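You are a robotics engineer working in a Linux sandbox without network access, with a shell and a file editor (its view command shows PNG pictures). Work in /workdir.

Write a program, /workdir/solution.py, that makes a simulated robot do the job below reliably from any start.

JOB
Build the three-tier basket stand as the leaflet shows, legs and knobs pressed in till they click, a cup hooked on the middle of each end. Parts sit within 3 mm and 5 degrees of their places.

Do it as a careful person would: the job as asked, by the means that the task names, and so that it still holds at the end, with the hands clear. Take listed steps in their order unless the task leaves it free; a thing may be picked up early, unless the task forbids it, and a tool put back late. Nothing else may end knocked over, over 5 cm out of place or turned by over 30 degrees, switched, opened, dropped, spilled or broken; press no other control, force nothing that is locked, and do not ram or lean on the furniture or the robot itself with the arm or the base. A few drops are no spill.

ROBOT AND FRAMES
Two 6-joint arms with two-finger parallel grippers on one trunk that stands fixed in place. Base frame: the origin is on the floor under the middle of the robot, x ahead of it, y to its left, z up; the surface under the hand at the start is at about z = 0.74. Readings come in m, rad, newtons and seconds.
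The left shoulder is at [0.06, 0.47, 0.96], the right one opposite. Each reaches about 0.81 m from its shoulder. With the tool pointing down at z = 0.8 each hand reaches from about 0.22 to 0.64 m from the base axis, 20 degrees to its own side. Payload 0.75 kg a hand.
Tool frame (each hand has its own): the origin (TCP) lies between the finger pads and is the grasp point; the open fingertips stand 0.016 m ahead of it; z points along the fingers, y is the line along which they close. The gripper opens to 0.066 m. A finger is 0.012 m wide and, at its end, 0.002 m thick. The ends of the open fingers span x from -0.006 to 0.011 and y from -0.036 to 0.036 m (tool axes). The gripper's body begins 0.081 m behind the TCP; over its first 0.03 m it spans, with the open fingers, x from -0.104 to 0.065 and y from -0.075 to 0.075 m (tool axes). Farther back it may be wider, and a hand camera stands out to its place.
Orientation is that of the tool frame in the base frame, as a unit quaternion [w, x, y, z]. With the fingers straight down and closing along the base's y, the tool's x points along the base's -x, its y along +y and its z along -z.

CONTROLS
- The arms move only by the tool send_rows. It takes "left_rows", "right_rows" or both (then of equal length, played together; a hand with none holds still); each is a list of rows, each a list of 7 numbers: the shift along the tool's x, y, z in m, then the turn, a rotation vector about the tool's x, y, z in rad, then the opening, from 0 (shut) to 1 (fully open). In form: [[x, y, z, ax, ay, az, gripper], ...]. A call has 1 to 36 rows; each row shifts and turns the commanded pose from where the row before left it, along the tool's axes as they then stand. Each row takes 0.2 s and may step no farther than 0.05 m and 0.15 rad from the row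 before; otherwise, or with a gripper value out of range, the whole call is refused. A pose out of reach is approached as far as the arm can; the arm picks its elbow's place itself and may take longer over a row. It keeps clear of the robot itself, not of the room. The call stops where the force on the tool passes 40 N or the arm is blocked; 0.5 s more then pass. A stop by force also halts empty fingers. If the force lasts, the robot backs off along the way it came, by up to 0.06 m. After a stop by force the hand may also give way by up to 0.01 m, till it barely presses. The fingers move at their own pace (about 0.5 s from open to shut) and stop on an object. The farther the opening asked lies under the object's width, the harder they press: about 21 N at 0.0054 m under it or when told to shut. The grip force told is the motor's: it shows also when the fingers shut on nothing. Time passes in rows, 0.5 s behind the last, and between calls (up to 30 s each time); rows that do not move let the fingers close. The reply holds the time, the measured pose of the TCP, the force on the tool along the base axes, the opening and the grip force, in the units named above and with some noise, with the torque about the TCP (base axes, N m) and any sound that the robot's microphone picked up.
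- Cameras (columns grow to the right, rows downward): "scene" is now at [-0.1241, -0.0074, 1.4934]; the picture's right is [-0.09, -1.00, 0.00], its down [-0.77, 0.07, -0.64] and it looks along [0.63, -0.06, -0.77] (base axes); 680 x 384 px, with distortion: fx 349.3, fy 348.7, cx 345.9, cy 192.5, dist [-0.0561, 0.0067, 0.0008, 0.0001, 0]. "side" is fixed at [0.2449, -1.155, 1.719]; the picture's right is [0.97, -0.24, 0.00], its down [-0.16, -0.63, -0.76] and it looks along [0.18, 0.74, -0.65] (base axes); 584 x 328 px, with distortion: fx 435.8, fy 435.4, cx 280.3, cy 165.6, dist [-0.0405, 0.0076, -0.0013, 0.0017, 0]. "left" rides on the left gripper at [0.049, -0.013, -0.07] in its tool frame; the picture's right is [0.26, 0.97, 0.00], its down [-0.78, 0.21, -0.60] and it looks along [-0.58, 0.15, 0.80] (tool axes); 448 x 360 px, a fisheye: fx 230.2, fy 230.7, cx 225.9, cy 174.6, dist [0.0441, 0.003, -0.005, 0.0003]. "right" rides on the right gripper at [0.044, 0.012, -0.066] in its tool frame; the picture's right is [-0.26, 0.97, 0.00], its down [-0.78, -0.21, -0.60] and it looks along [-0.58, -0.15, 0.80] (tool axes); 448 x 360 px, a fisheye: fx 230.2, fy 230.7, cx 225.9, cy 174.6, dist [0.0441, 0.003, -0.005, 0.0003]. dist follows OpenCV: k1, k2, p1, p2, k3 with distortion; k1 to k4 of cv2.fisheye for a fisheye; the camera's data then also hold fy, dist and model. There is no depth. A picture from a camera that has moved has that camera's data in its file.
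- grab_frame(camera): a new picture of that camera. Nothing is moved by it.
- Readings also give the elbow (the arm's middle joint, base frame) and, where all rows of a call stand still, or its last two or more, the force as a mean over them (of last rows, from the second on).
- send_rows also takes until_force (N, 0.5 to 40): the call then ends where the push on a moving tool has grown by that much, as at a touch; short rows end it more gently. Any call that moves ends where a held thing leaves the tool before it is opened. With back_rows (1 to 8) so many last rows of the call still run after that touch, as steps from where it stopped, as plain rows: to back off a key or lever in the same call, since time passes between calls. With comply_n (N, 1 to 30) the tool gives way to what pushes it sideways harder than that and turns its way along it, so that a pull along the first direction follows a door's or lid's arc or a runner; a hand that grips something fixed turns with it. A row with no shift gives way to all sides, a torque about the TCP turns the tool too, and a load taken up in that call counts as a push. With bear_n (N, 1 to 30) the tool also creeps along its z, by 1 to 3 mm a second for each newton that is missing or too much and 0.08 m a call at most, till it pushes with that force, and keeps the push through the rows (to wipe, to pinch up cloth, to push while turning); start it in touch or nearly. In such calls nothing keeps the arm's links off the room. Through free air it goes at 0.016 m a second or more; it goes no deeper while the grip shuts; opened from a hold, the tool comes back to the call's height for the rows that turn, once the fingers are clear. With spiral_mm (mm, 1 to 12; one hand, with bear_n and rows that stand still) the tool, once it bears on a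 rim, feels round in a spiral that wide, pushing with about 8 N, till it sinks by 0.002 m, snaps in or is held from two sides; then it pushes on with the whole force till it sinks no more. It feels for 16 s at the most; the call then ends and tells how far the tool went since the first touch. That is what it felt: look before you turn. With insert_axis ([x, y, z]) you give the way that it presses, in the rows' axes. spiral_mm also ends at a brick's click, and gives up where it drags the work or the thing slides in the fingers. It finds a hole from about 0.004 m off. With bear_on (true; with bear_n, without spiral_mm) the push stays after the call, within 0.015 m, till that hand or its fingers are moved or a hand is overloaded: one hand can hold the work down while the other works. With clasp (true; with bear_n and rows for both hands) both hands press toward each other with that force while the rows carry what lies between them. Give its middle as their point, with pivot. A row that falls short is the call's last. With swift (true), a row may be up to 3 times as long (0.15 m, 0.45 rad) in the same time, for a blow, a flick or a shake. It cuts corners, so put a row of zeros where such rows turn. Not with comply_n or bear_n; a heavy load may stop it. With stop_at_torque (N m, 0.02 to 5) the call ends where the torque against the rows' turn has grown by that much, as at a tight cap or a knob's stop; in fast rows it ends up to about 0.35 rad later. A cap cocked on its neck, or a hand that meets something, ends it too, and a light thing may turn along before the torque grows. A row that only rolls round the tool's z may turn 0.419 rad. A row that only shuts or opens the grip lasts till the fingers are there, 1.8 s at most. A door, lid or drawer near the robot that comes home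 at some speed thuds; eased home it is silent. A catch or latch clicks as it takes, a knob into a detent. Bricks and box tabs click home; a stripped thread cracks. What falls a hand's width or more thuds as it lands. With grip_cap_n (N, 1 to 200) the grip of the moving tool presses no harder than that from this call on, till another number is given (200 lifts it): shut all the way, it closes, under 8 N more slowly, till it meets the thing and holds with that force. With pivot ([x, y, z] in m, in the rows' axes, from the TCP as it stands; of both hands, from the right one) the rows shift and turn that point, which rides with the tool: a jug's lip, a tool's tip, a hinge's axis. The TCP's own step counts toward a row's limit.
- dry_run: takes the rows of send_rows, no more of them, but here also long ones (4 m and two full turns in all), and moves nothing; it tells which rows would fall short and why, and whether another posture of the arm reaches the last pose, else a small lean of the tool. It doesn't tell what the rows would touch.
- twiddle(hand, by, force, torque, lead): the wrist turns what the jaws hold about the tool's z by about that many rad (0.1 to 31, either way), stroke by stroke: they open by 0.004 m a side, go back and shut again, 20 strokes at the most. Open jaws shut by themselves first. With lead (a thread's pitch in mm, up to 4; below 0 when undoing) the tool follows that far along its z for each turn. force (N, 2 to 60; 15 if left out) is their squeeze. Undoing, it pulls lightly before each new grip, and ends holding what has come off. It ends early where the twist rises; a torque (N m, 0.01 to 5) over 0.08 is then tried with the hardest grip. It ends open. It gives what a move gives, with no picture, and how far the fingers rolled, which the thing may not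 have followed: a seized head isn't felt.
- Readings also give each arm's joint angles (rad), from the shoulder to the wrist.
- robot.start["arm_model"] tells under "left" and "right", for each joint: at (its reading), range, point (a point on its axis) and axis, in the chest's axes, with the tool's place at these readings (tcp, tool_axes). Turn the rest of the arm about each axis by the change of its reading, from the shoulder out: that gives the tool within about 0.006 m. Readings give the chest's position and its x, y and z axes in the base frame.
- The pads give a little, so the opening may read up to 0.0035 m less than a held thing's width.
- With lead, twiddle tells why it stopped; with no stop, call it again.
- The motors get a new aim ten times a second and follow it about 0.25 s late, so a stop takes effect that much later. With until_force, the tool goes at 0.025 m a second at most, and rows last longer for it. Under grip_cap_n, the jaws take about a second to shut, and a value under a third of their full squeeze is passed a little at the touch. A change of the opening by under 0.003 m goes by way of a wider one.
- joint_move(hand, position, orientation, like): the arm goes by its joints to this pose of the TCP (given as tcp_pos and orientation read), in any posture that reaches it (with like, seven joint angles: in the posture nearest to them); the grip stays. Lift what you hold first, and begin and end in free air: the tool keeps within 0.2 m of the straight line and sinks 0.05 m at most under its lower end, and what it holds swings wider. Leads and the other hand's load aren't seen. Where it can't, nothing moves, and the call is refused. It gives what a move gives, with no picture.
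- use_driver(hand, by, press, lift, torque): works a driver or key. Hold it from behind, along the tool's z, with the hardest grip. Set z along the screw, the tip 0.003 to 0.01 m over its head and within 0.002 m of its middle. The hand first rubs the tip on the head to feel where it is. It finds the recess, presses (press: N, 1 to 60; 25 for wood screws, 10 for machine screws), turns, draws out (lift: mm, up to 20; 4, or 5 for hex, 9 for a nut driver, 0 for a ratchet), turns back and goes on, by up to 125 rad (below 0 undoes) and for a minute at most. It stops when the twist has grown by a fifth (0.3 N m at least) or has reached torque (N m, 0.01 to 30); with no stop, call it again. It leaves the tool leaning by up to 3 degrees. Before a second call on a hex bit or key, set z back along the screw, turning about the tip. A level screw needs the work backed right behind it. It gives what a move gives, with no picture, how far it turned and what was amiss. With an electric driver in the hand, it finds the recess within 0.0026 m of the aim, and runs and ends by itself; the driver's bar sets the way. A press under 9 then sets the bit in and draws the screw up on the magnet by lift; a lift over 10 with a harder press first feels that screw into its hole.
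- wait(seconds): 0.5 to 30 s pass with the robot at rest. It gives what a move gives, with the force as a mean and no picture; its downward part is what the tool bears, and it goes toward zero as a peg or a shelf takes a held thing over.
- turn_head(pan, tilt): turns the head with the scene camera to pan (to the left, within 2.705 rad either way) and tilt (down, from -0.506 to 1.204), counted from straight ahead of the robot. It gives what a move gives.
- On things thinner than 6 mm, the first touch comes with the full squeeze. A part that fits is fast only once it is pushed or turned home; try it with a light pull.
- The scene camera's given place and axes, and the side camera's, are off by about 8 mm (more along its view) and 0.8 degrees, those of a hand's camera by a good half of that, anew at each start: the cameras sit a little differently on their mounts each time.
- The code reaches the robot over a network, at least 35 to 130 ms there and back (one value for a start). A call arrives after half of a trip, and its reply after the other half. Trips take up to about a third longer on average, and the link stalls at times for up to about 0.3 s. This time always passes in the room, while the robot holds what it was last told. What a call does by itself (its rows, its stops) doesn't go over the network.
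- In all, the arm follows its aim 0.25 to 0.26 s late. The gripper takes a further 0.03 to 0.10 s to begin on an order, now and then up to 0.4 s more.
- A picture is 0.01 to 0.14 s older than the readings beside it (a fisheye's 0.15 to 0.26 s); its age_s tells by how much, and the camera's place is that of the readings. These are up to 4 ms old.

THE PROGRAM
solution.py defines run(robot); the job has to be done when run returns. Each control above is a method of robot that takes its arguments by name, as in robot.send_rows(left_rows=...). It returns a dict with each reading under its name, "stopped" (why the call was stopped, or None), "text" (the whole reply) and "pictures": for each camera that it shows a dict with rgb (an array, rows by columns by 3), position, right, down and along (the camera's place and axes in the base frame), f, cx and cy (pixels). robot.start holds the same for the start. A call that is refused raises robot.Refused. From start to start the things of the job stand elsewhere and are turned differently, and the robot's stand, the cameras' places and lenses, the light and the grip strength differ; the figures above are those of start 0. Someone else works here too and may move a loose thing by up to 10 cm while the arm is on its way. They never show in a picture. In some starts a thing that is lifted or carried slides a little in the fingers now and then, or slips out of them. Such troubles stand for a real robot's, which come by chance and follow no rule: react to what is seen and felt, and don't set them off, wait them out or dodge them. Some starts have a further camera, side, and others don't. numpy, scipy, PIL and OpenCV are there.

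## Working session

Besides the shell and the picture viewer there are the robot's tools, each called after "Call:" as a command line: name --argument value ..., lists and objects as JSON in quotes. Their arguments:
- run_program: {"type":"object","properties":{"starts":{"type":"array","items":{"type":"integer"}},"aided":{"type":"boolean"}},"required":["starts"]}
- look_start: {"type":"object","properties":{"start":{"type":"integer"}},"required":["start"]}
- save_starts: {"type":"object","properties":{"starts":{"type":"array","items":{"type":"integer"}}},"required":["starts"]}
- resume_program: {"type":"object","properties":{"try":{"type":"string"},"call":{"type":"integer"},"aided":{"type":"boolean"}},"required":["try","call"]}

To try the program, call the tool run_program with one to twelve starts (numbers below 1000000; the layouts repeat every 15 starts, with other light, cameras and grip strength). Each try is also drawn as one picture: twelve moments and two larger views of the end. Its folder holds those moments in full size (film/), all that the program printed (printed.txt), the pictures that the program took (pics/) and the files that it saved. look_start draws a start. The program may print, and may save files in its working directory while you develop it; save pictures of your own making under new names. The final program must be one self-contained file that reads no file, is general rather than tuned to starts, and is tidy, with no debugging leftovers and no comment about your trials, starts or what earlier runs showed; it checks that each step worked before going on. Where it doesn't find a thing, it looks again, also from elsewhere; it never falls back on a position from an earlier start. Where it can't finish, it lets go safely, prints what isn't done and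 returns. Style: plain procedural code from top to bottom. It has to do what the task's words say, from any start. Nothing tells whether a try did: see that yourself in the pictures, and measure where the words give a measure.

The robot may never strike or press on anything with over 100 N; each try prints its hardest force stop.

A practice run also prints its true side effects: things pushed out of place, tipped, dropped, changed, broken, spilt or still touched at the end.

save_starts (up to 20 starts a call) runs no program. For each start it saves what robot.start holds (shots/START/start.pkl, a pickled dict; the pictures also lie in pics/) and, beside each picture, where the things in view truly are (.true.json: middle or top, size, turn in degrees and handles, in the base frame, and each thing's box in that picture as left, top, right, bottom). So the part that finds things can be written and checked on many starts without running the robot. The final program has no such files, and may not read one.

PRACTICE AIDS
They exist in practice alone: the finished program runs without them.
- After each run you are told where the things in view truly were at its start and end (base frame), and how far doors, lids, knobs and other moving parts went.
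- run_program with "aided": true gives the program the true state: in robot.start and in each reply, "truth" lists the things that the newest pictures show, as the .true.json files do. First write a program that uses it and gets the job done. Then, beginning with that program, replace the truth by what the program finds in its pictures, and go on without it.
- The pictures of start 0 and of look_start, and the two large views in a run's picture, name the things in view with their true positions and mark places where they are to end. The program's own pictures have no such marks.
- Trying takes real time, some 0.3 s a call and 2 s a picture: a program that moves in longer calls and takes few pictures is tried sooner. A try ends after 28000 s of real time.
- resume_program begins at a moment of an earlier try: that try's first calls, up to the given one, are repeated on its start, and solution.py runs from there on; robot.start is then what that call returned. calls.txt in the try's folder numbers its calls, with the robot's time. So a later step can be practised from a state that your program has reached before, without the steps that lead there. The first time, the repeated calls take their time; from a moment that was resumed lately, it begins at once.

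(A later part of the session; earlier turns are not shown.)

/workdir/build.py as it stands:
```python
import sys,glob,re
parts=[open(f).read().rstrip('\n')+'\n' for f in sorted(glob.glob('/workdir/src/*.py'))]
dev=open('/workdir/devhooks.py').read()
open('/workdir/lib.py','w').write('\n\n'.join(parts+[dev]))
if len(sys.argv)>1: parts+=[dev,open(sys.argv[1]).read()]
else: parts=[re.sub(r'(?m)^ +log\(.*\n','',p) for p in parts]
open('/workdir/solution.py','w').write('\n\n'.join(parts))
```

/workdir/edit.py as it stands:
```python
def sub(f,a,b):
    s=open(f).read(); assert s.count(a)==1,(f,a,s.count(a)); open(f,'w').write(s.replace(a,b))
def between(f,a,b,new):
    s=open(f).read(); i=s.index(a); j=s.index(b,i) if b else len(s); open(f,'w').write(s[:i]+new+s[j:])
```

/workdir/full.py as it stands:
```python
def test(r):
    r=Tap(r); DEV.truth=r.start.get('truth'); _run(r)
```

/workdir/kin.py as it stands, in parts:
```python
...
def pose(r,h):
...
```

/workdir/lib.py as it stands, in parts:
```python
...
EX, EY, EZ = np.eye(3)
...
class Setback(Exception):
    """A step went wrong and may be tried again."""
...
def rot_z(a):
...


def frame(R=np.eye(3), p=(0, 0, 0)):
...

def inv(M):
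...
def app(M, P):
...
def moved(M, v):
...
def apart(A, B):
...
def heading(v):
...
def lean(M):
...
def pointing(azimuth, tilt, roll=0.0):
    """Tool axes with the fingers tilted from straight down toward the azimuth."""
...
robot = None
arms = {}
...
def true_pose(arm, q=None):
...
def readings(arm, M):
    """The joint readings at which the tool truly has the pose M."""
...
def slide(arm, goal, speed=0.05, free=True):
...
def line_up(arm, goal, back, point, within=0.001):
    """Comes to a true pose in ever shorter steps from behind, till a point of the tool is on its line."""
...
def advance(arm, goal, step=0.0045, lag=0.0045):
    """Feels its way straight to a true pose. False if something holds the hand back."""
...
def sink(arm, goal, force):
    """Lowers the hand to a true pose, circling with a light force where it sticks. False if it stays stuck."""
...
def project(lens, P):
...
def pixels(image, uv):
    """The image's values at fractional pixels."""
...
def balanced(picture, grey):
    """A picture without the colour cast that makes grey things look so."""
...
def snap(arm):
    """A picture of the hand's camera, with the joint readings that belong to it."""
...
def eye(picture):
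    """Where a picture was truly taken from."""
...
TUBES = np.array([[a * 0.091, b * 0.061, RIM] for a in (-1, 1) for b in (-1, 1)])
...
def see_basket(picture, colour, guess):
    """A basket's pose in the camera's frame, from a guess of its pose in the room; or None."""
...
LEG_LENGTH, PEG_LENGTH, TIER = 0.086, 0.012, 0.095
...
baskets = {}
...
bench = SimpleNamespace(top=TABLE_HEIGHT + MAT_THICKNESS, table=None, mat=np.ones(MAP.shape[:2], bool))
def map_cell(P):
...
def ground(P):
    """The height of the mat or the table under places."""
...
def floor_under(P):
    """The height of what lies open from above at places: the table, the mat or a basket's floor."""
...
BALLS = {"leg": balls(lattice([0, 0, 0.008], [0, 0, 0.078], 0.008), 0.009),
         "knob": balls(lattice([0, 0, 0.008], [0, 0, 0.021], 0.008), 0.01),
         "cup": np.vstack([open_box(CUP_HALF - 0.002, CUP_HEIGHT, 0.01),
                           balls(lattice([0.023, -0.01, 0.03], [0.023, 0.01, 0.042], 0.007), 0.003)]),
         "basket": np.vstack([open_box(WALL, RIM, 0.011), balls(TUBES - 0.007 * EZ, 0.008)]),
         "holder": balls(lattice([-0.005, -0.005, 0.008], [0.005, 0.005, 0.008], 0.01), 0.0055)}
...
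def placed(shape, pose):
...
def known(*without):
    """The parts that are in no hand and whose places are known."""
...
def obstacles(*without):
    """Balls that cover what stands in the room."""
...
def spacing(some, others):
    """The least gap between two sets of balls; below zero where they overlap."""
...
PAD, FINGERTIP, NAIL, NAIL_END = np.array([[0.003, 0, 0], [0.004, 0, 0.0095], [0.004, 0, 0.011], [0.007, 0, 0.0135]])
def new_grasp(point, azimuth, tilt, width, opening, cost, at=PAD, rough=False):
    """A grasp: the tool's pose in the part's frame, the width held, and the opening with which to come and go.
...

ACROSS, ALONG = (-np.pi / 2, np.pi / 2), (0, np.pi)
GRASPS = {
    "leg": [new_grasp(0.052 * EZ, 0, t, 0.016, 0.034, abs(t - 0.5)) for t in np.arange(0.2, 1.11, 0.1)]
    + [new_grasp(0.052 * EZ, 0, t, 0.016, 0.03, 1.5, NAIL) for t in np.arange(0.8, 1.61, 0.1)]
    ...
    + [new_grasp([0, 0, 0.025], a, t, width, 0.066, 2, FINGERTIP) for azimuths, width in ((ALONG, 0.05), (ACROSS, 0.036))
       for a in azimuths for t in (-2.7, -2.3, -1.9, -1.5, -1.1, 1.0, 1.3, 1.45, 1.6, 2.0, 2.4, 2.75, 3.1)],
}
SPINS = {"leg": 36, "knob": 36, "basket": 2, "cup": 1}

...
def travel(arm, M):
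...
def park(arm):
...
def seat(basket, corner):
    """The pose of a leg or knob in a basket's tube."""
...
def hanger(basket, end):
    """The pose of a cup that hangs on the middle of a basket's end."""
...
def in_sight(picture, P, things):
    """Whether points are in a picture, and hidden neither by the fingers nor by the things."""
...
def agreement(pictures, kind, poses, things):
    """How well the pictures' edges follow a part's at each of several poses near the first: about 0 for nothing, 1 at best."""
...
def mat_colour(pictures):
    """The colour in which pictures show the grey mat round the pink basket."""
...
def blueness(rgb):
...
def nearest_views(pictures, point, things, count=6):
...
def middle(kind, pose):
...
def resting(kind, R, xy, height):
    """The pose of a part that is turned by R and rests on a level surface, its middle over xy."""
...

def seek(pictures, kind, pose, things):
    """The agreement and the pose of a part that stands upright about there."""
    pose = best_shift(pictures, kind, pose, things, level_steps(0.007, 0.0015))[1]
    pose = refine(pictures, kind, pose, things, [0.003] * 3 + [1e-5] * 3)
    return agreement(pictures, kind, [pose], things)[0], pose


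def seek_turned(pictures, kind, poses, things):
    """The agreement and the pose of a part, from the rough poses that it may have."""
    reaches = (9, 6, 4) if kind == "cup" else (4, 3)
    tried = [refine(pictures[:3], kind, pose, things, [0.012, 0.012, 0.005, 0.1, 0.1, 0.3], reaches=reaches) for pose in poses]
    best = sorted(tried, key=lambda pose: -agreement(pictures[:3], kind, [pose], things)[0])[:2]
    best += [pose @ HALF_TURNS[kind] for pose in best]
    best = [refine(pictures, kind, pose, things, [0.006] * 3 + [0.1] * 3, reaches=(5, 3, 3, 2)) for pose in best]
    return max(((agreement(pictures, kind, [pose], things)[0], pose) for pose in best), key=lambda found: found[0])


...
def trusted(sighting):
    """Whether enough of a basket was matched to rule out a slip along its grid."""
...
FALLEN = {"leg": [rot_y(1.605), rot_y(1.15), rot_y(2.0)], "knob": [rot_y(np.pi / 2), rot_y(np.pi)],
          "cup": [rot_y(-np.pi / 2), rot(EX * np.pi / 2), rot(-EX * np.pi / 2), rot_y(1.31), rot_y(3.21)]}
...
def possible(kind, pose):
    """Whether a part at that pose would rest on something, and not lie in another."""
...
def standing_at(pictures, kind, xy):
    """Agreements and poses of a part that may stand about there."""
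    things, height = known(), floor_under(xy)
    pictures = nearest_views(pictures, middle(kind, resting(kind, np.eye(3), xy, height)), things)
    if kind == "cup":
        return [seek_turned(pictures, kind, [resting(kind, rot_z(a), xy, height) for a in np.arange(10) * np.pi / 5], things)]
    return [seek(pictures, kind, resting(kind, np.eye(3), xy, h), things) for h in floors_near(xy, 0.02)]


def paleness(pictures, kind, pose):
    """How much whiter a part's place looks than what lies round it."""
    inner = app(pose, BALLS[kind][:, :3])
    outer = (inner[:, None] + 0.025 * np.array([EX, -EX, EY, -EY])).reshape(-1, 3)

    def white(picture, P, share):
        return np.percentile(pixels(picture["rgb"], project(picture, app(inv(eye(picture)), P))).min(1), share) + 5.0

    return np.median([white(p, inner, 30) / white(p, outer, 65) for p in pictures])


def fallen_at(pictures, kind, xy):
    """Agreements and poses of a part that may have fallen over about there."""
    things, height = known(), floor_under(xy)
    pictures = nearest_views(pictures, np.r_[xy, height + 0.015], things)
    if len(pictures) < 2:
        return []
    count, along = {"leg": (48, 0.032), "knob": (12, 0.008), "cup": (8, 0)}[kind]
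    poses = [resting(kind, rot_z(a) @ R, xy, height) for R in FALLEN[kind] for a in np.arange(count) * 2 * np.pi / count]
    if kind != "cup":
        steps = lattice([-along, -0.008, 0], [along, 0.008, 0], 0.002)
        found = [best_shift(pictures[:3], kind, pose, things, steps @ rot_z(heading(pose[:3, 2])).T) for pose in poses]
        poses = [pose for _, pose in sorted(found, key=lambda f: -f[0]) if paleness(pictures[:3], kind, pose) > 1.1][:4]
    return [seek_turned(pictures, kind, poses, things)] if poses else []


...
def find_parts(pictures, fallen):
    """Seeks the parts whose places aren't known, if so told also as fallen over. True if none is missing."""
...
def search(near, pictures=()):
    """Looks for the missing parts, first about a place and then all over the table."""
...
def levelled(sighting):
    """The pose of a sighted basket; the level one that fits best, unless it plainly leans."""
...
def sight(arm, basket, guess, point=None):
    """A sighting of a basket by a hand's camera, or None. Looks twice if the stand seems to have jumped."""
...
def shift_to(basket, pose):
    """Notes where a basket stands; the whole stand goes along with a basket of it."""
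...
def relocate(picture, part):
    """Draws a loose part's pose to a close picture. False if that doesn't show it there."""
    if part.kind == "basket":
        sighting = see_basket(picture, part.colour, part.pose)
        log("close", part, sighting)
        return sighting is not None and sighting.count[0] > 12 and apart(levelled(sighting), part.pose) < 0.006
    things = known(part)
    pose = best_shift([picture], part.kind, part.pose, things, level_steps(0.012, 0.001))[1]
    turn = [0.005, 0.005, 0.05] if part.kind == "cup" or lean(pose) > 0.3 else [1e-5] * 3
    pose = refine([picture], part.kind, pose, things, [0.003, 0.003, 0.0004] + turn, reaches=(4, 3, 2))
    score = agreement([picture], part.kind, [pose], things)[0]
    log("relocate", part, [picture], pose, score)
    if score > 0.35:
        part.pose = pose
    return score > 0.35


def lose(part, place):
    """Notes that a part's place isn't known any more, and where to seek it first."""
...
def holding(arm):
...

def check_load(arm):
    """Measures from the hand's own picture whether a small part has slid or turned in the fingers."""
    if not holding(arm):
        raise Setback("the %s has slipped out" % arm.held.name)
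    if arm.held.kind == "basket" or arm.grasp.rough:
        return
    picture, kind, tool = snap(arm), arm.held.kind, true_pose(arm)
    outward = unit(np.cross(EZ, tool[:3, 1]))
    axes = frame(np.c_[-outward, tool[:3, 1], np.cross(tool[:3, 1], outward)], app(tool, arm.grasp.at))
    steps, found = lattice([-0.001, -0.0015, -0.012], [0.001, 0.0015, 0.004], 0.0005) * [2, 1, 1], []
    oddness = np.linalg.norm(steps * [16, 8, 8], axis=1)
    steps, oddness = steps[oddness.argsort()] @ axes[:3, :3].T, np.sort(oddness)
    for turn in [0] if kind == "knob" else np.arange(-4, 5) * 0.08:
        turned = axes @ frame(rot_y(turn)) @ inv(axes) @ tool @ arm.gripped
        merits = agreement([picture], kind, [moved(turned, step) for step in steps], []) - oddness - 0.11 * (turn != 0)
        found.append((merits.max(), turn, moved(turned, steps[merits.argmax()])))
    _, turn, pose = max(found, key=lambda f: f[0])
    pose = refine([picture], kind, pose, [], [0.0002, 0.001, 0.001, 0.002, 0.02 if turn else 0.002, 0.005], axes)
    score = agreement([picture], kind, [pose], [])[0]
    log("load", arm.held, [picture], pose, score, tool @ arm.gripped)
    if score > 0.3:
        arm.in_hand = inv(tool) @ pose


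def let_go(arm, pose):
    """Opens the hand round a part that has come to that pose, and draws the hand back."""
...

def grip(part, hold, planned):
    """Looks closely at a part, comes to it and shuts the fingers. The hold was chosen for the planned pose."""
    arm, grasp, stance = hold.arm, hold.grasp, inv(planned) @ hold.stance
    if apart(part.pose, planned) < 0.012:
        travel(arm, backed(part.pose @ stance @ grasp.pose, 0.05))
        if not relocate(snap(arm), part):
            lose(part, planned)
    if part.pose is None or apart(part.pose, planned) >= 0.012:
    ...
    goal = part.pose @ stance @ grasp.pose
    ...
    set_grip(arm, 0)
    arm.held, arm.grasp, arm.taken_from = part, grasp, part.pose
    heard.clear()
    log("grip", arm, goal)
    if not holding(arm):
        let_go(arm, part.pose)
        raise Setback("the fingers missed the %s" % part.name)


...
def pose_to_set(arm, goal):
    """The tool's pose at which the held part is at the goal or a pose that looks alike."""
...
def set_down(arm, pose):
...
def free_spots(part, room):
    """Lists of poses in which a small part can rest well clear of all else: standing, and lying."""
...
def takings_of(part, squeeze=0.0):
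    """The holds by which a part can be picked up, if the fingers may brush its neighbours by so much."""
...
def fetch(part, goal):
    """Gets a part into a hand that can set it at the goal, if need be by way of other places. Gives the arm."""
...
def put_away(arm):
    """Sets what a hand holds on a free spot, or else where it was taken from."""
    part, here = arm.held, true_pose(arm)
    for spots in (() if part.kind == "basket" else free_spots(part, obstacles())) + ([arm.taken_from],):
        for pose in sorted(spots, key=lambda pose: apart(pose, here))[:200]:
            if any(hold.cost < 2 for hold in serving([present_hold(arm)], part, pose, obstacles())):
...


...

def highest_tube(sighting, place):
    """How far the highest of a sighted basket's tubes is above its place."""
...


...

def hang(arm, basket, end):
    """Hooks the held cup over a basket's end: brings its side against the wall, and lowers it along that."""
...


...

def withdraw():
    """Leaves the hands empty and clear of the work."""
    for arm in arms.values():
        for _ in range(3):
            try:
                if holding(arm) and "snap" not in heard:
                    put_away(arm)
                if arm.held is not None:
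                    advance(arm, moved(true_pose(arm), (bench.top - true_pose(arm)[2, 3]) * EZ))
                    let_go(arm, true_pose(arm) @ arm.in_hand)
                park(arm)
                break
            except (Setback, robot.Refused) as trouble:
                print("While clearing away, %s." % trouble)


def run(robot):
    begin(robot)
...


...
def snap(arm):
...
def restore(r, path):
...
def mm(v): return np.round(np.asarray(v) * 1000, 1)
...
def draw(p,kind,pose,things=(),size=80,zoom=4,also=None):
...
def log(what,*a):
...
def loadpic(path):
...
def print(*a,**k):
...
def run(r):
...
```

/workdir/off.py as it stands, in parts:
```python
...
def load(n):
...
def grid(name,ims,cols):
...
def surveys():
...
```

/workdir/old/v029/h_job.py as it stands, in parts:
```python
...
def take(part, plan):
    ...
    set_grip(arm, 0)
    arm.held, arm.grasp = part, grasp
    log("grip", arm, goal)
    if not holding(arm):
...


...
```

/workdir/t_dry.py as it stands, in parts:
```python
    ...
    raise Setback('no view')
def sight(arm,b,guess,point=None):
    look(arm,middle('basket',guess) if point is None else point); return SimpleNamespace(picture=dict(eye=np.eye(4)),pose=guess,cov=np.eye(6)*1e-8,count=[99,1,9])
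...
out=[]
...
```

View /workdir/tmp/m.png

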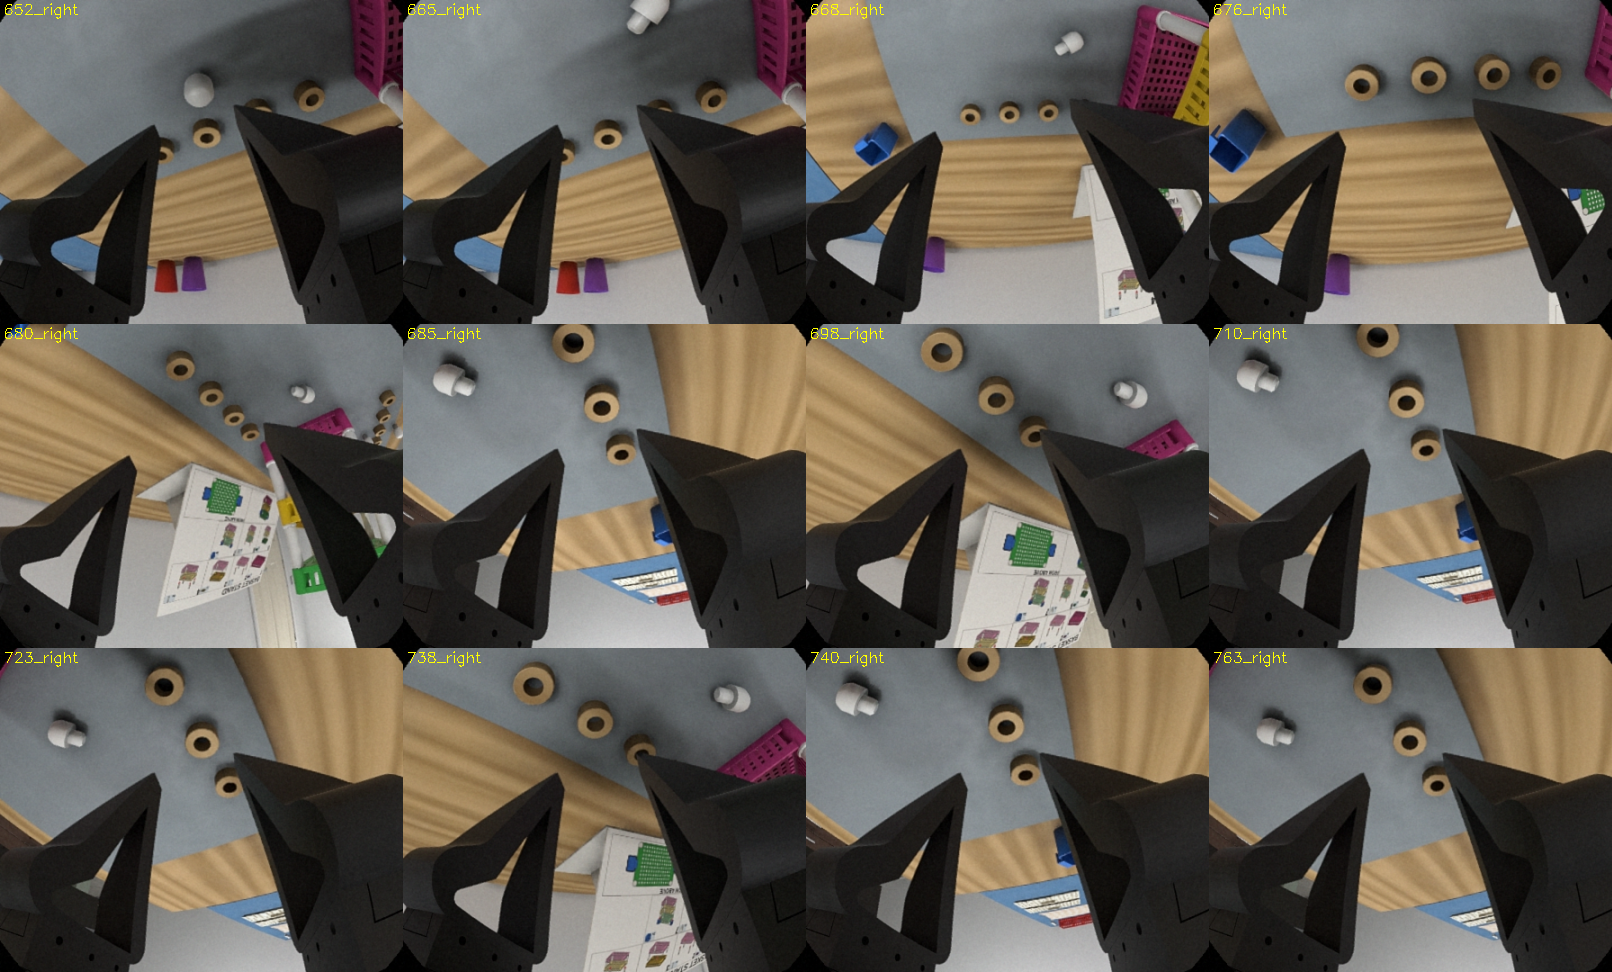

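```bash
cd /workdir; cat > t8.py <<'EOF'
from off import *
import re
restore(None,'runs/052_start64/ck_basket3.pkl')
for a in arms.values(): a.held=None
def P(n):
    p=loadpic(glob.glob('runs/051_start64/pics/%03d_*.png'%n)[0]); p['opening']=.066; return balanced(p,arms[p['hand']].grey)
for p in parts:
    if p.kind in('knob','holder'): print(p.kind,mm(p.pose[:3,3]))
k=min((p for p in parts if p.kind=='knob'),key=lambda p:p.pose[1,3]); k.pose=None
pics=[P(n) for n in (668,670,672,674)]
lib.log=lambda w,kind,found:print([(round(s,2),possible(kind,M),mm(middle(kind,M)),round(lean(M),1),round(paleness(nearest_views(pics,middle(kind,M),[]),kind,M),2)) for s,M in sorted(found,key=lambda f:-f[0])[:6]])
find_parts(pics,True); print(mm(middle('knob',k.pose)),lean(k.pose))
grid('tmp/m.png',[draw(p,'knob',k.pose) for p in pics+[P(n) for n in (676,678,680,682)]],4)
EOF
python3 t8.py
```

```text
knob [ 473.6 -379.8  751.4]
knob [ 267.7 -110.1  751.8]
knob [ 340.6 -120.7  751.5]
knob [462.6  72.2 753. ]
holder [ 310.7 -236.2  750. ]
holder [ 310.3 -182.8  750. ]
holder [ 309.7 -129.   750. ]
holder [309.4 -76.  750. ]
holder [ 521.9 -441.9  750. ]
holder [ 521.1 -347.4  750. ]
holder [518.3  -8.4 750. ]
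holder [ 520.7 -300.4  750. ]
holder [518.3  38.7 750. ]
holder [ 521.4 -394.6  750. ]
holder [517.3  84.1 750. ]
holder [516.1 131.4 750. ]
[(np.float64(0.74), np.True_, array([ 439.6, -331.6,  760.6]), np.float64(1.6), np.float64(1.7)), (np.float64(0.69), np.False_, array([ 553.4, -567.9,  752.5]), np.float64(0.0), np.float64(0.4)), (np.float64(0.5), np.False_, array([ 436.7, -327.3,  757.3]), np.float64(0.0), np.float64(1.75)), (np.float64(0.32), np.True_, array([ 485.5, -105.3,  962.7]), np.float64(0.0), np.float64(nan)), (np.float64(0.29), np.True_, array([487.4, -94.6, 961.4]), np.float64(0.0), np.float64(nan)), (np.float64(0.22), np.False_, array([ 504.1, -277.8,  960.1]), np.float64(0.0), np.float64(0.45))]
[ 439.6 -331.6  760.6] 1.6026561781044835
numpy/_core/fromnumeric.py:3860: RuntimeWarning: Mean of empty slice.
  return _methods._mean(a, axis=axis, dtype=dtype,
numpy/_core/_methods.py:144: RuntimeWarning: invalid value encountered in scalar divide
  ret = ret.dtype.type(ret / rcount)
```

```bash
cd /workdir && cat > t8.py <<'EOF'
from off import *
import re
R={}
for f in surveys()[15:]:
    t=open(f+'/dev.txt').read()
    if 'Done: finding' not in t: continue
    c=int(re.search(r'\[(\d+)\] found leg',t).group(1)); restore(None,f+'/ck_%s.pkl'%re.search(r'CHECKPOINT (\S+)',t).group(1))
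    pics=[p for p in pickle.load(open(f+'/pics.pkl','rb')) if p['call']<=c]
    pics=[balanced(p,mat_colour([q for q in pics if q['hand']==n])) for n in arms for p in pics if p['hand']==n][:] if 0 else pics
    g={n:mat_colour([q for q in pics if q['hand']==n]) for n in arms}; pics=[balanced(p,g[p['hand']]) for p in pics]
    for part in parts:
        if part.kind=='basket' or part.pose is None or part.fitted: continue
        if part.kind=='holder' and any(p.kind=='leg' and apart(p.pose,part.pose)<.02 for p in known()): continue
        kind='knob' if part.kind=='holder' else part.kind
        V=nearest_views(pics,middle(kind,part.pose),known(part))
        if not V: continue
        P=app(part.pose,BALLS[kind][:,:3])
        C=[pixels(p['rgb'],project(p,app(inv(eye(p)),P))).astype(float) for p in V]
        tint=[np.median((c.max(1)-c.min(1))/(c.max(1)+10)) for c in C]
        R.setdefault(part.kind,[]).append((np.median(tint),max(tint),min(tint),paleness(V,kind,part.pose)))
for k,v in R.items(): print(k,len(v)); print(np.percentile(v,[0,1,10,50,90,99,100],axis=0).T.round(2).tolist())
EOF
python3 t8.py
```

```text
leg 392
[[0.02, 0.03, 0.05, 0.07, 0.1, 0.12, 0.13], [0.04, 0.05, 0.07, 0.09, 0.12, 0.14, 0.15], [0.02, 0.02, 0.04, 0.06, 0.08, 0.11, 0.12], [0.79, 0.94, 1.01, 1.1, 1.24, 1.31, 1.35]]
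knob 196
[[0.01, 0.02, 0.04, 0.06, 0.08, 0.1, 0.11], [0.03, 0.04, 0.06, 0.09, 0.13, 0.21, 0.23], [0.01, 0.01, 0.02, 0.03, 0.05, 0.07, 0.07], [0.74, 1.01, 1.16, 1.36, 1.56, 1.78, 1.91]]
cup 98
[[0.53, 0.56, 0.59, 0.64, 0.67, 0.68, 0.68], [0.61, 0.61, 0.63, 0.66, 0.69, 0.71, 0.71], [0.16, 0.27, 0.54, 0.61, 0.64, 0.66, 0.66], [0.25, 0.28, 0.35, 0.42, 0.53, 0.57, 0.58]]
holder 196
[[0.33, 0.34, 0.36, 0.39, 0.45, 0.5, 0.52], [0.38, 0.38, 0.44, 0.49, 0.56, 0.63, 0.69], [0.0, 0.02, 0.03, 0.11, 0.34, 0.38, 0.39], [0.14, 0.15, 0.2, 0.31, 0.46, 0.57, 0.59]]
```

```bash
cd /workdir && cat > tmp/e4.py <<'EOF'
import re,glob
from edit import *
A,B,C,D,E,F,G,H=sorted(glob.glob('/workdir/src/*.py'))
between(G,'def paleness(','def fallen_at(','')
sub(G,'''def seek(pictures, kind, pose, things):
    """The agreement and''','''def colours_at(picture, P):
    return pixels(picture["rgb"], project(picture, app(inv(eye(picture)), P))).astype(float)


def paleness(pictures, inner):
    """How much whiter some points look than what lies round them."""
    outer = (inner[:, None] + 0.025 * np.array([EX, -EX, EY, -EY])).reshape(-1, 3)
    return np.median([(np.percentile(colours_at(p, inner).min(1), 30) + 5) / (np.percentile(colours_at(p, outer).min(1), 65) + 5)
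                      for p in pictures])


def likeness(pictures, kind, pose, things):
    """The agreement of pictures with a part at a pose; nothing if what they show there has another colour."""
    P = app(pose, BALLS[kind][len(BALLS[kind]) // 3:, :3])
    rgb = np.vstack([colours_at(p, P)[in_sight(p, P, things)] for p in pictures] + [np.zeros((0, 3))])
    if len(rgb) == 0:
        return 0
    if kind == "cup" and np.median(blueness(rgb[None])) < 0:
        return 0
    if kind in ("leg", "knob") and (np.median(np.ptp(rgb, axis=1) / (rgb.max(1) + 10)) > 0.25 or np.median(rgb.min(1)) < 45):
        return 0
    return agreement(pictures, kind, [pose], things)[0]


def seek(pictures, kind, pose, things):
    """The likeness and''')
sub(G,'''    return agreement(pictures, kind, [pose], things)[0], pose


def seek_turned(pictures, kind, poses, things):
    """The agreement and''','''    return (agreement(pictures, kind, [pose], things)[0] if kind == "holder" else likeness(pictures, kind, pose, things)), pose


def seek_turned(pictures, kind, poses, things):
    """The likeness and''')
sub(G,'''    return max(((agreement(pictures, kind, [pose], things)[0], pose) for pose in best)''','''    return max(((likeness(pictures, kind, pose, things), pose) for pose in best)''')
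sub(G,'''key=lambda f: -f[0]) if paleness(pictures[:3], kind, pose) > 1.1][:4]''','''key=lambda f: -f[0])
                 if paleness(pictures[:3], app(pose, BALLS[kind][:, :3])) > 1.1][:4]''')
sub(G,'"""Agreements and poses of a part that may stand','"""Likenesses and poses of a part that may stand')
sub(G,'"""Agreements and poses of a part that may have','"""Likenesses and poses of a part that may have')
sub(H,'''    score = agreement([picture], part.kind, [pose], things)[0]
    log("relocate"''','''    score = likeness([picture], part.kind, pose, things)
    log("relocate"''')
EOF
PYTHONPATH=. python3 tmp/e4.py; python3 build.py full.py; cat > t8.py <<'EOF'
from off import *
import re
R={}
for f in sorted(glob.glob('runs/0[345]?_start*')):
    if not os.path.exists(f+'/log.pkl') or not os.path.exists(f+'/ck_leg1.pkl') or f<'runs/034': continue
    restore(None,f+'/ck_leg1.pkl')
    for e in pickle.load(open(f+'/log.pkl','rb')):
        if e['what']!='relocate' or e['score']<.35: continue
        p,kind=e['pic'],e['kind']; P=app(e['pose'],BALLS[kind][len(BALLS[kind])//3:,:3]); rgb=colours_at(p,P)[in_sight(p,P,[])]
        if not len(rgb): print(f,e['call'],kind,'unseen'); continue
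        v=(np.median(blueness(rgb[None])),np.median(np.ptp(rgb,axis=1)/(rgb.max(1)+10)),np.median(rgb.min(1)))
        R.setdefault(kind,[]).append(v)
        if not likeness([p],kind,e['pose'],[]): print(f,e['call'],kind,'%.2f'%e['score'],np.round(v,2).tolist())
for k,v in R.items(): print(k,len(v)); print(np.percentile(v,[0,1,10,50,90,99,100],axis=0).T.round(2).tolist())
EOF
python3 t8.py; cat t_fall.py
```

```text
leg 294
[[-3.5, -3.25, -2.75, -1.86, -0.62, -0.15, -0.07], [0.01, 0.01, 0.03, 0.08, 0.16, 0.2, 0.23], [68.0, 69.93, 83.0, 103.5, 141.0, 173.47, 221.0]]
knob 152
[[-3.2, -2.99, -2.35, -1.53, -0.37, -0.05, 0.06], [0.0, 0.01, 0.03, 0.08, 0.16, 0.19, 0.2], [69.5, 77.88, 98.1, 127.5, 178.9, 233.48, 235.0]]
cup 84
[[2.0, 2.25, 2.51, 2.89, 3.54, 3.77, 3.78], [0.53, 0.57, 0.61, 0.67, 0.72, 0.75, 0.75], [14.0, 14.42, 20.15, 30.0, 43.4, 60.84, 62.5]]
from t_dry import *
CASES=[('040_start41',277),('040_start47',185),('040_start48',339),('040_start50',218),('040_start43',648),('040_start44',648)]
for f,c in CASES:
    restore(None,'runs/%s/ck_c%d.pkl'%(f,c)); out.clear()
    for a in arms.values(): a.held=None; a.q=readings(a,frame(pointing(a.side*0.3,0),[0.33,-a.side*0.45,1.05]))
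    for part in [p for p in parts if not p.fitted and p.kind!='holder' and lean(p.pose)>.4]:
        b=top_basket(); room=obstacles(part); t=time.time()
        goals=[hanger(b,e) for e in(-1,1) if all(apart(p.pose,hanger(b,e))>.03 for p in parts if p.fitted)] if part.kind=='cup' else open_seats()
        goal=min(goals,key=lambda g:apart(g,part.pose)); own=placed(BALLS[part.kind],part.pose)
        near=(np.linalg.norm(own[:,None,:3]-room[:,:3],axis=2)-own[:,None,3]-room[:,3]).min()
        print(f,part.kind,mm(middle(part.kind,part.pose)),'R',(part.pose[:3,:3].T*100).round().astype(int).tolist(),'gap %.0f'%(near*1000),'pink',mm(baskets['pink'].pose[:3,3]),'takings',len(serving(holds(part),part,part.pose,room)),'settings',len(serving(holds(part),part,goal,room)))
        try: fetch(part,goal); res='ok'
        except (GiveUp,Setback) as e: res='FAIL '+str(e)
        print('   ',res,' '.join(out),'%.0fs'%(time.time()-t),flush=True)
```

```bash
cd /workdir && cat > tmp/e5.py <<'EOF'
import re,glob
from edit import *
A,B,C,D,E,F,G,H=sorted(glob.glob('/workdir/src/*.py'))
sub(G,'> 0.25 or np.median(rgb.min(1)) < 45','> 0.29 or np.median(rgb.min(1)) < 40')
sub(H,'''def check_load(arm):
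    """Measures from the hand's own picture whether a small part has slid or turned in the fingers."""
    if not holding(arm):
        raise Setback("the %s has slipped out" % arm.held.name)
    if arm.held.kind == "basket" or arm.grasp.rough:
        return
    picture''','''def basket_in_hand(arm):
    """The pose in the tool at which the hand's own picture shows the held basket; else the one that it had."""
    sighting = see_basket(snap(arm), arm.held.colour, true_pose(arm) @ arm.in_hand)
    log("held", true_pose(arm) @ arm.in_hand, sighting)
    if trusted(sighting) or (sighting is not None and sighting.count[0] > 15 and sighting.surprise < 0.006):
        if abs((arm.mount @ sighting.pose @ inv(arm.gripped))[1, 3]) < 0.005:
            return arm.mount @ sighting.pose
    return arm.in_hand


def small_part_in_hand(arm):
    """The pose in the tool at which the hand's own picture shows the held part; else the one that it had."""
    picture''')
sub(H,'''    if score > 0.3:
        arm.in_hand = inv(tool) @ pose
''','''    return inv(tool) @ pose if score > 0.3 else arm.in_hand


def check_load(arm):
    """Measures whether the held part has slid or turned in the fingers."""
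    if not holding(arm):
        raise Setback("the %s has slipped out" % arm.held.name)
    if not arm.grasp.rough:
        arm.in_hand = basket_in_hand(arm) if arm.held.kind == "basket" else small_part_in_hand(arm)
''')
sub(H,'''    arm.held, arm.grasp, arm.taken_from = part, grasp, part.pose
''','''    arm.held, arm.grasp = part, grasp
''')
sub(H,'''        let_go(arm, part.pose)
        raise Setback("the fingers missed''','''        let_go(arm, part.pose)
        lose(part, part.pose)
        raise Setback("the fingers missed''')
sub(H,'''    grip(part, hold, planned)
    slide''','''    grip(part, hold, planned)
    part.taken_from = part.pose
    slide''')
sub(H,'''    for spots in (() if part.kind == "basket" else free_spots(part, obstacles())) + ([arm.taken_from],):
''','''    if part.kind == "basket":
        return set_down(fetch(part, part.taken_from), part.taken_from)
    for spots in free_spots(part, obstacles()) + ([part.taken_from],):
''')
between(H,'def highest_tube(','def hang(','''def highest_tube(pose, place):
    """How far the highest of a basket's tubes is above its place."""
    return (app(pose, TUBES) - app(place, TUBES))[:, 2].max()


def stack(arm, lower):
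    """Sets the held basket on the legs that stand in the lower one; puts it back if it misses one."""
    basket, place = arm.held, moved(lower.pose, TIER * EZ)
    travel(arm, moved(pose_to_set(arm, place), 0.04 * EZ))
    check_load(arm)
    goal = pose_to_set(arm, place)
    place = goal @ arm.in_hand
    line_up(arm, moved(goal, 0.019 * EZ), EZ, arm.in_hand[:3, 3])
    sink(arm, moved(goal, 0.001 * EZ), 2)
    check_load(arm)
    log("highest", mm(highest_tube(true_pose(arm) @ arm.in_hand, place)))
    if highest_tube(true_pose(arm) @ arm.in_hand, place) > 0.008:
        slide(arm, moved(goal, 0.04 * EZ))
        put_away(arm)
        raise Setback("the %s missed a leg" % basket.name)
    let_go(arm, place)
    sighting = sight(arm, basket, place)
    log("held", place, sighting)
    if sighting is None or highest_tube(eye(sighting.picture) @ sighting.pose, place) > 0.006:
        raise Setback("the %s doesn't sit on its legs" % basket.name)
    basket.fitted = True
    shift_to(basket, levelled(sighting))
    log("done", arm, basket)


''')
between(H,'def withdraw():','def run(','''def withdraw():
    """Leaves the hands empty and clear of the work."""
    for last_try, arm in itertools.product((False, False, True), arms.values()):
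        try:
            if holding(arm) and "snap" not in heard and not last_try:
                put_away(arm)
            if arm.held is not None:
                advance(arm, moved(true_pose(arm), (bench.top - true_pose(arm)[2, 3]) * EZ))
                let_go(arm, true_pose(arm) @ arm.in_hand)
            park(arm)
        except (GiveUp, Setback, robot.Refused) as trouble:
            print("While clearing away, %s." % trouble)


''')
EOF
PYTHONPATH=. python3 tmp/e5.py; python3 build.py full.py; cat t_mc.py; ls runs/050_start59
```

```text
from t_dry import *
import t_dry
kind=sys.argv[1]; rng=np.random.default_rng(int(sys.argv[2])); bad=[]
def trial(s,k):
    restore(None,'runs/032_start%d/ck_%s.pkl'%(s,{'knob':'basket3','cup':'knob4','leg':'basket2'}[kind])); out.clear()
    for a in arms.values(): a.held=None; a.q=readings(a,frame(pointing(a.side*0.3,0),[0.33,-a.side*0.45,1.05]))
    part=rng.choice([p for p in parts if p.kind==kind and not p.fitted]); old=part.pose; room=obstacles(part)
    while True:
        xy=old[:2,3]+rng.uniform(.03,.1)*rot_z(rng.uniform(0,7))[:2,0]
        R=rot_z(rng.uniform(0,7))@(np.eye(3) if kind=='cup' and len(sys.argv)<5 else FALLEN[kind][rng.integers(4) if kind=='cup' else 0])
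        pose=resting(kind,R,xy,ground(xy)); own=placed(BALLS[kind],pose)
        if bench.table[map_cell(xy)] and xy[0]>.26 and floor_under(xy)==ground(xy) and (np.linalg.norm(own[:,None,:3]-room[:,:3],axis=2)-own[:,None,3]-room[:,3]).min()>0.001: break
    part.pose=pose; b=baskets['yellow' if kind=='leg' else 'green']
    goal=min([hanger(b,e) for e in(-1,1)] if kind=='cup' else [seat(b,c) for c in range(4)],key=lambda g:apart(g,old)); t=time.time()
    try: fetch(part,goal); res='ok'
    except (GiveUp,Setback) as e:
        res='FAIL '+str(e)[:25]+' takings %d'%len(serving(holds(part),part,pose,room)); bad.append((s,pose,[p is part for p in parts].index(True)))
    near=(np.linalg.norm(own[:,None,:3]-room[:,:3],axis=2)-own[:,None,3]-room[:,3]).min()
    if res!='ok' or time.time()-t>30: print(s,mm(xy).round(),'yaw %.1f gap %.0f'%(heading(R[:,2]),near*1000),res,' '.join(out),'%.0fs'%(time.time()-t),flush=True)
n=int(sys.argv[3])
for k in range(n): trial([15,16,18,19,20,21,22,23,24,25][k%10],k)
print('failed',len(bad),'of',n); pickle.dump(bad,open('tmp/bad_%s%s.pkl'%(kind,sys.argv[2]),'wb'))
calls.txt
ck_basket2.pkl
ck_basket3.pkl
ck_c282.pkl
ck_c71.pkl
ck_c96.pkl
ck_cup1.pkl
ck_cup2.pkl
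ck_knob1.pkl
ck_knob2.pkl
ck_knob3.pkl
ck_knob4.pkl
ck_leg1.pkl
ck_leg2.pkl
ck_leg3.pkl
ck_leg4.pkl
ck_leg5.pkl
ck_leg6.pkl
ck_leg7.pkl
ck_leg8.pkl
dev.txt
film
film.png
log.pkl
moves.pkl
pics
pics.pkl
printed.txt
solution.py
```

```bash
cd /workdir; cat > t_cup.py <<'EOF'
from t_dry import *
kind=sys.argv[1]; rng=np.random.default_rng(int(sys.argv[2])); bad=[]; tally={}
def trial(s,k,fixed=None):
    restore(None,'runs/050_start%d/ck_%s.pkl'%(s,{'knob':'basket3','cup':'knob4','leg':'basket2'}[kind])); out.clear()
    for a in arms.values(): a.held=None; a.q=readings(a,frame(pointing(a.side*0.3,0),[0.33,-a.side*0.45,1.05]))
    b=baskets['yellow' if kind=='leg' else 'green']
    goals=[hanger(b,e) for e in(-1,1)] if kind=='cup' else [seat(b,c) for c in range(4)]; goal=goals[rng.integers(len(goals))]
    part=min([p for p in parts if p.kind==kind and not p.fitted],key=lambda p:apart(p.pose,goal)); room=obstacles(part)
    while True:
        u=rng.uniform(0,1); xy=(u*goal+(1-u)*part.pose if rng.random()<.5 else goal)[:2,3]+rng.normal(0,.06,2); j=rng.integers(-2,4) if kind=='cup' else 0
        R=rot_z(rng.uniform(0,7))@(np.eye(3) if j<0 else FALLEN[kind][j])
        pose=resting(kind,R,xy,ground(xy)); own=placed(BALLS[kind],pose)
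        if bench.table[map_cell(xy)] and xy[0]>.22 and floor_under(xy)==ground(xy) and spacing(own,room)>0.001 and np.ptp(ground(own))==0: break
    if fixed is not None: pose=fixed; xy=pose[:2,3]; j=-1; goal=max(goals,key=lambda g:g[1,3])
    part.pose=pose; t=time.time()
    try: fetch(part,goal); res='ok'
    except (GiveUp,Setback) as e: res='FAIL '+str(e)[:12]+' takings %d'%len(takings_of(part))
    tally.setdefault(max(j,-1),[]).append(res=='ok')
    if res!='ok' or fixed is not None: print(s,'rel',mm(xy-b.pose[:2,3]).round(),'abs',mm(xy).round(),'side',j,'yaw %.1f gap %.0f'%(heading(R[:,2] if j>=0 else R[:,0]),1000*spacing(own,room)),res,' '.join(out)[:80],'%.0fs'%(time.time()-t),flush=True)
n=int(sys.argv[3])
if n==0: trial(59,0,resting('cup',rot_z(np.radians(178)),np.array([.645,.012]),.741))
for k in range(n): trial(51+k%12,k)
print({int(j):'%d/%d'%(sum(v),len(v)) for j,v in tally.items()})
EOF
python3 t_cup.py cup 0 0; (timeout 550 python3 t_cup.py cup 1 48 > tmp/s1.txt 2>&1 & timeout 550 python3 t_cup.py cup 2 48 > tmp/s2.txt 2>&1; wait); cat tmp/s1.txt tmp/s2.txt
```

```text
59 rel [139. 119.] abs [649.  12.] side -1 yaw 0.0 gap 66 FAIL no hand can  takings 0 c:- 1s
{-1: '0/1'}
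55 rel [ 256. -290.] abs [ 764. -395.] side -2 yaw 0.2 gap 19 FAIL no hand can  takings 0 c:- 3s
60 rel [ -7. 138.] abs [491.  31.] side 2 yaw -0.2 gap 11 FAIL no hand can  takings 0 c:- 3s
55 rel [ 262. -281.] abs [ 770. -387.] side -1 yaw 2.5 gap 11 FAIL no hand can  takings 0 c:- 2s
{-1: '11/13', 3: '11/11', 2: '5/6', 0: '11/11', 1: '7/7'}
57 rel [ -13. -162.] abs [ 478. -258.] side 1 yaw 2.8 gap 36 FAIL no hand can  takings 0 c:- 4s
53 rel [138. 162.] abs [596.   8.] side 2 yaw -1.7 gap 10 FAIL no hand can  takings 0 c:- 1s
55 rel [  30. -131.] abs [ 538. -236.] side 2 yaw 0.7 gap 2 FAIL no hand can  takings 0 c:- 2s
57 rel [ 28. 141.] abs [519.  45.] side -2 yaw -2.1 gap 4 FAIL no hand can  takings 0 c:- 2s
{-1: '14/15', 2: '12/14', 1: '6/7', 3: '5/5', 0: '7/7'}
```

```bash
cd /workdir && cat > tmp/e6.py <<'EOF'
import re,glob
from edit import *
A,B,C,D,E,F,G,H=sorted(glob.glob('/workdir/src/*.py'))
sub(E,'''ACROSS, ALONG = (-np.pi / 2, np.pi / 2), (0, np.pi)
''','''ACROSS, ALONG = (-np.pi / 2, np.pi / 2), (0, np.pi)
CORNERWISE = [a + turn for a in ALONG for turn in (-0.56, 0.56)]
''')
sub(E,'''1.45, 1.6, 2.0, 2.4, 2.75, 3.1)],
''','''1.45, 1.6, 2.0, 2.4, 2.75, 3.1)]
    + [new_grasp([0, 0, 0.03], a, t, 0.057, 0.066, 3, FINGERTIP) for a in CORNERWISE for t in (0.4, 0.8, 1.0, 1.15, 1.3, 1.45)],
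''')
EOF
PYTHONPATH=. python3 tmp/e6.py; python3 build.py full.py; python3 t_cup.py cup 0 0; (timeout 550 python3 t_cup.py cup 1 48 > tmp/s1.txt 2>&1 & timeout 550 python3 t_cup.py cup 2 48 > tmp/s2.txt 2>&1; wait); cat tmp/s1.txt tmp/s2.txt; python3 mont.py tmp/m.png 3 0.9 $(ls runs/051_start74/pics/*.png | tail -6)
```

```text
59 rel [139. 119.] abs [649.  12.] side -1 yaw 0.0 gap 66 FAIL no hand can  takings 0 c:- 1s
{-1: '0/1'}
55 rel [ 256. -290.] abs [ 764. -395.] side -2 yaw 0.2 gap 19 FAIL no hand can  takings 0 c:- 3s
60 rel [ -7. 138.] abs [491.  31.] side 2 yaw -0.2 gap 11 FAIL no hand can  takings 0 c:- 3s
55 rel [ 262. -281.] abs [ 770. -387.] side -1 yaw 2.5 gap 11 FAIL no hand can  takings 0 c:- 3s
{-1: '11/13', 3: '11/11', 2: '5/6', 0: '11/11', 1: '7/7'}
57 rel [ -13. -162.] abs [ 478. -258.] side 1 yaw 2.8 gap 36 FAIL no hand can  takings 0 c:- 4s
53 rel [138. 162.] abs [596.   8.] side 2 yaw -1.7 gap 10 FAIL no hand can  takings 0 c:- 1s
55 rel [  30. -131.] abs [ 538. -236.] side 2 yaw 0.7 gap 2 FAIL no hand can  takings 0 c:- 2s
{-1: '15/15', 2: '12/14', 1: '6/7', 3: '5/5', 0: '7/7'}
```

View /workdir/tmp/m.png

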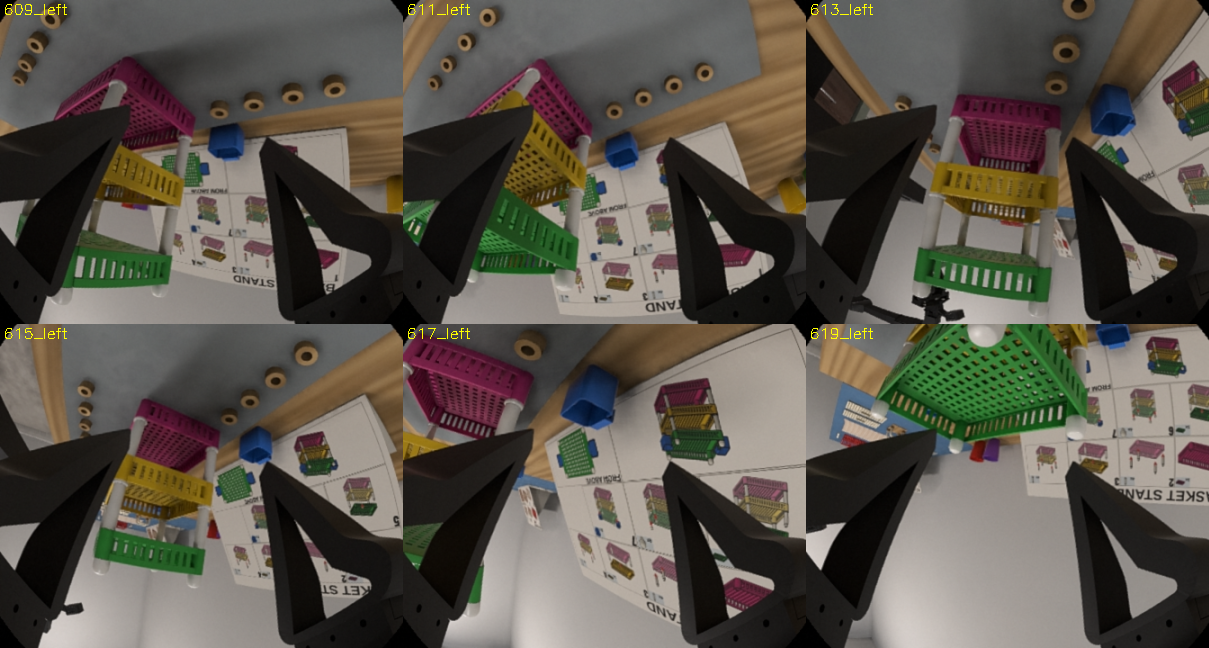

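```bash
cd /workdir && cp old/v051/e_plan.py src/e_plan.py && python3 build.py full.py && sed -i "s/^def sight(arm,b,guess/L.basket_in_hand=lambda a:a.in_hand\ndef sight(arm,b,guess/" t_dry.py && (timeout 500 python3 t_dry.py 9 4 | cut -c1-200 & timeout 500 python3 t_survey.py 0 050_start51 050_start52 050_start53 050_start54 050_start55 050_start56 034_start28 034_start32 | cut -c1-200; wait); python3 unused.py; mkdir -p old/v053; cp src/* old/v053/
```

```text
034_start28 True maxerr 4.0 tilt 5 holders 12  leg 0.55/0.31 cup 0.68/0.00 knob 0.54/0.11 [-38.9  -1.1]
034_start32 True maxerr 3.6 tilt 2 holders 12  leg 0.58/0.21 cup 0.79/0.00 knob 0.63/0.00 [-39.2   3.8]
9 33s l:R0.6/0.2 l:R1.7/0.8 l:R0.3/0.4 l:L3.2/0.9 b:- >L0.4[31  0 88] l:R0.3/0.4 l:- >L2.3[41 -8 75] l:R0.6/0.7 l:R0.2/0.4 l:L0.8/0.7 b:R0.3/0.0 k:R2.1/0.8 k:R1.5/0.8 k:R0.7/0.4 k:R1.7/0.8 c:R1.6/0.7 
4 31s l:R0.4/0.3 l:R0.3/0.5 l:R0.5/0.2 l:L1.2/0.4 b:R0.5/0.4 l:L1.1/0.8 l:R0.3/0.5 l:L0.2/0.5 l:R0.3/0.3 b:R0.2/0.0 k:L1.3/0.8 k:R0.5/0.2 k:R0.6/0.2 k:R1.4/0.7 c:- >L0.4[52 29 74] c:L1.1/0.8 c:R0.6/0.
unused top ['resume', 'side_view', 'save_row', 'hear', 'tell', 'draw', 'loadpic', 'go_on']
dups ['snap', 'run', 'DEV']
begin shadows {'robot'}
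solid UNDEFINED {'hollow'}
run shadows {'robot'}
restore unused local {'robot'}
restore shadows {'robot'}
draw unused local {'con', 'D'}
log unused local {'b'}
loadpic UNDEFINED {'json'}
print unused local {'k'}
long lines 17 of 2379 240
Traceback (most recent call last):
  File "/workdir/t_survey.py", line 10, in <module>
    T=aligned_truth(pics); err=[]
  File "/workdir/off.py", line 21, in aligned_truth
    T=alltruth(pics); a=np.array([b.pose[:2,3] for c,b in baskets.items() if c!='pink']); b=np.array([[t for t in T if c in t['name']][0]['centre'][:2] for c in baskets if c!='pink'])
                                                                                                      ~~~~~~~~~~~~~~~~~~~~~~~~~~~~~~~~^^^
IndexError: list index out of range
```

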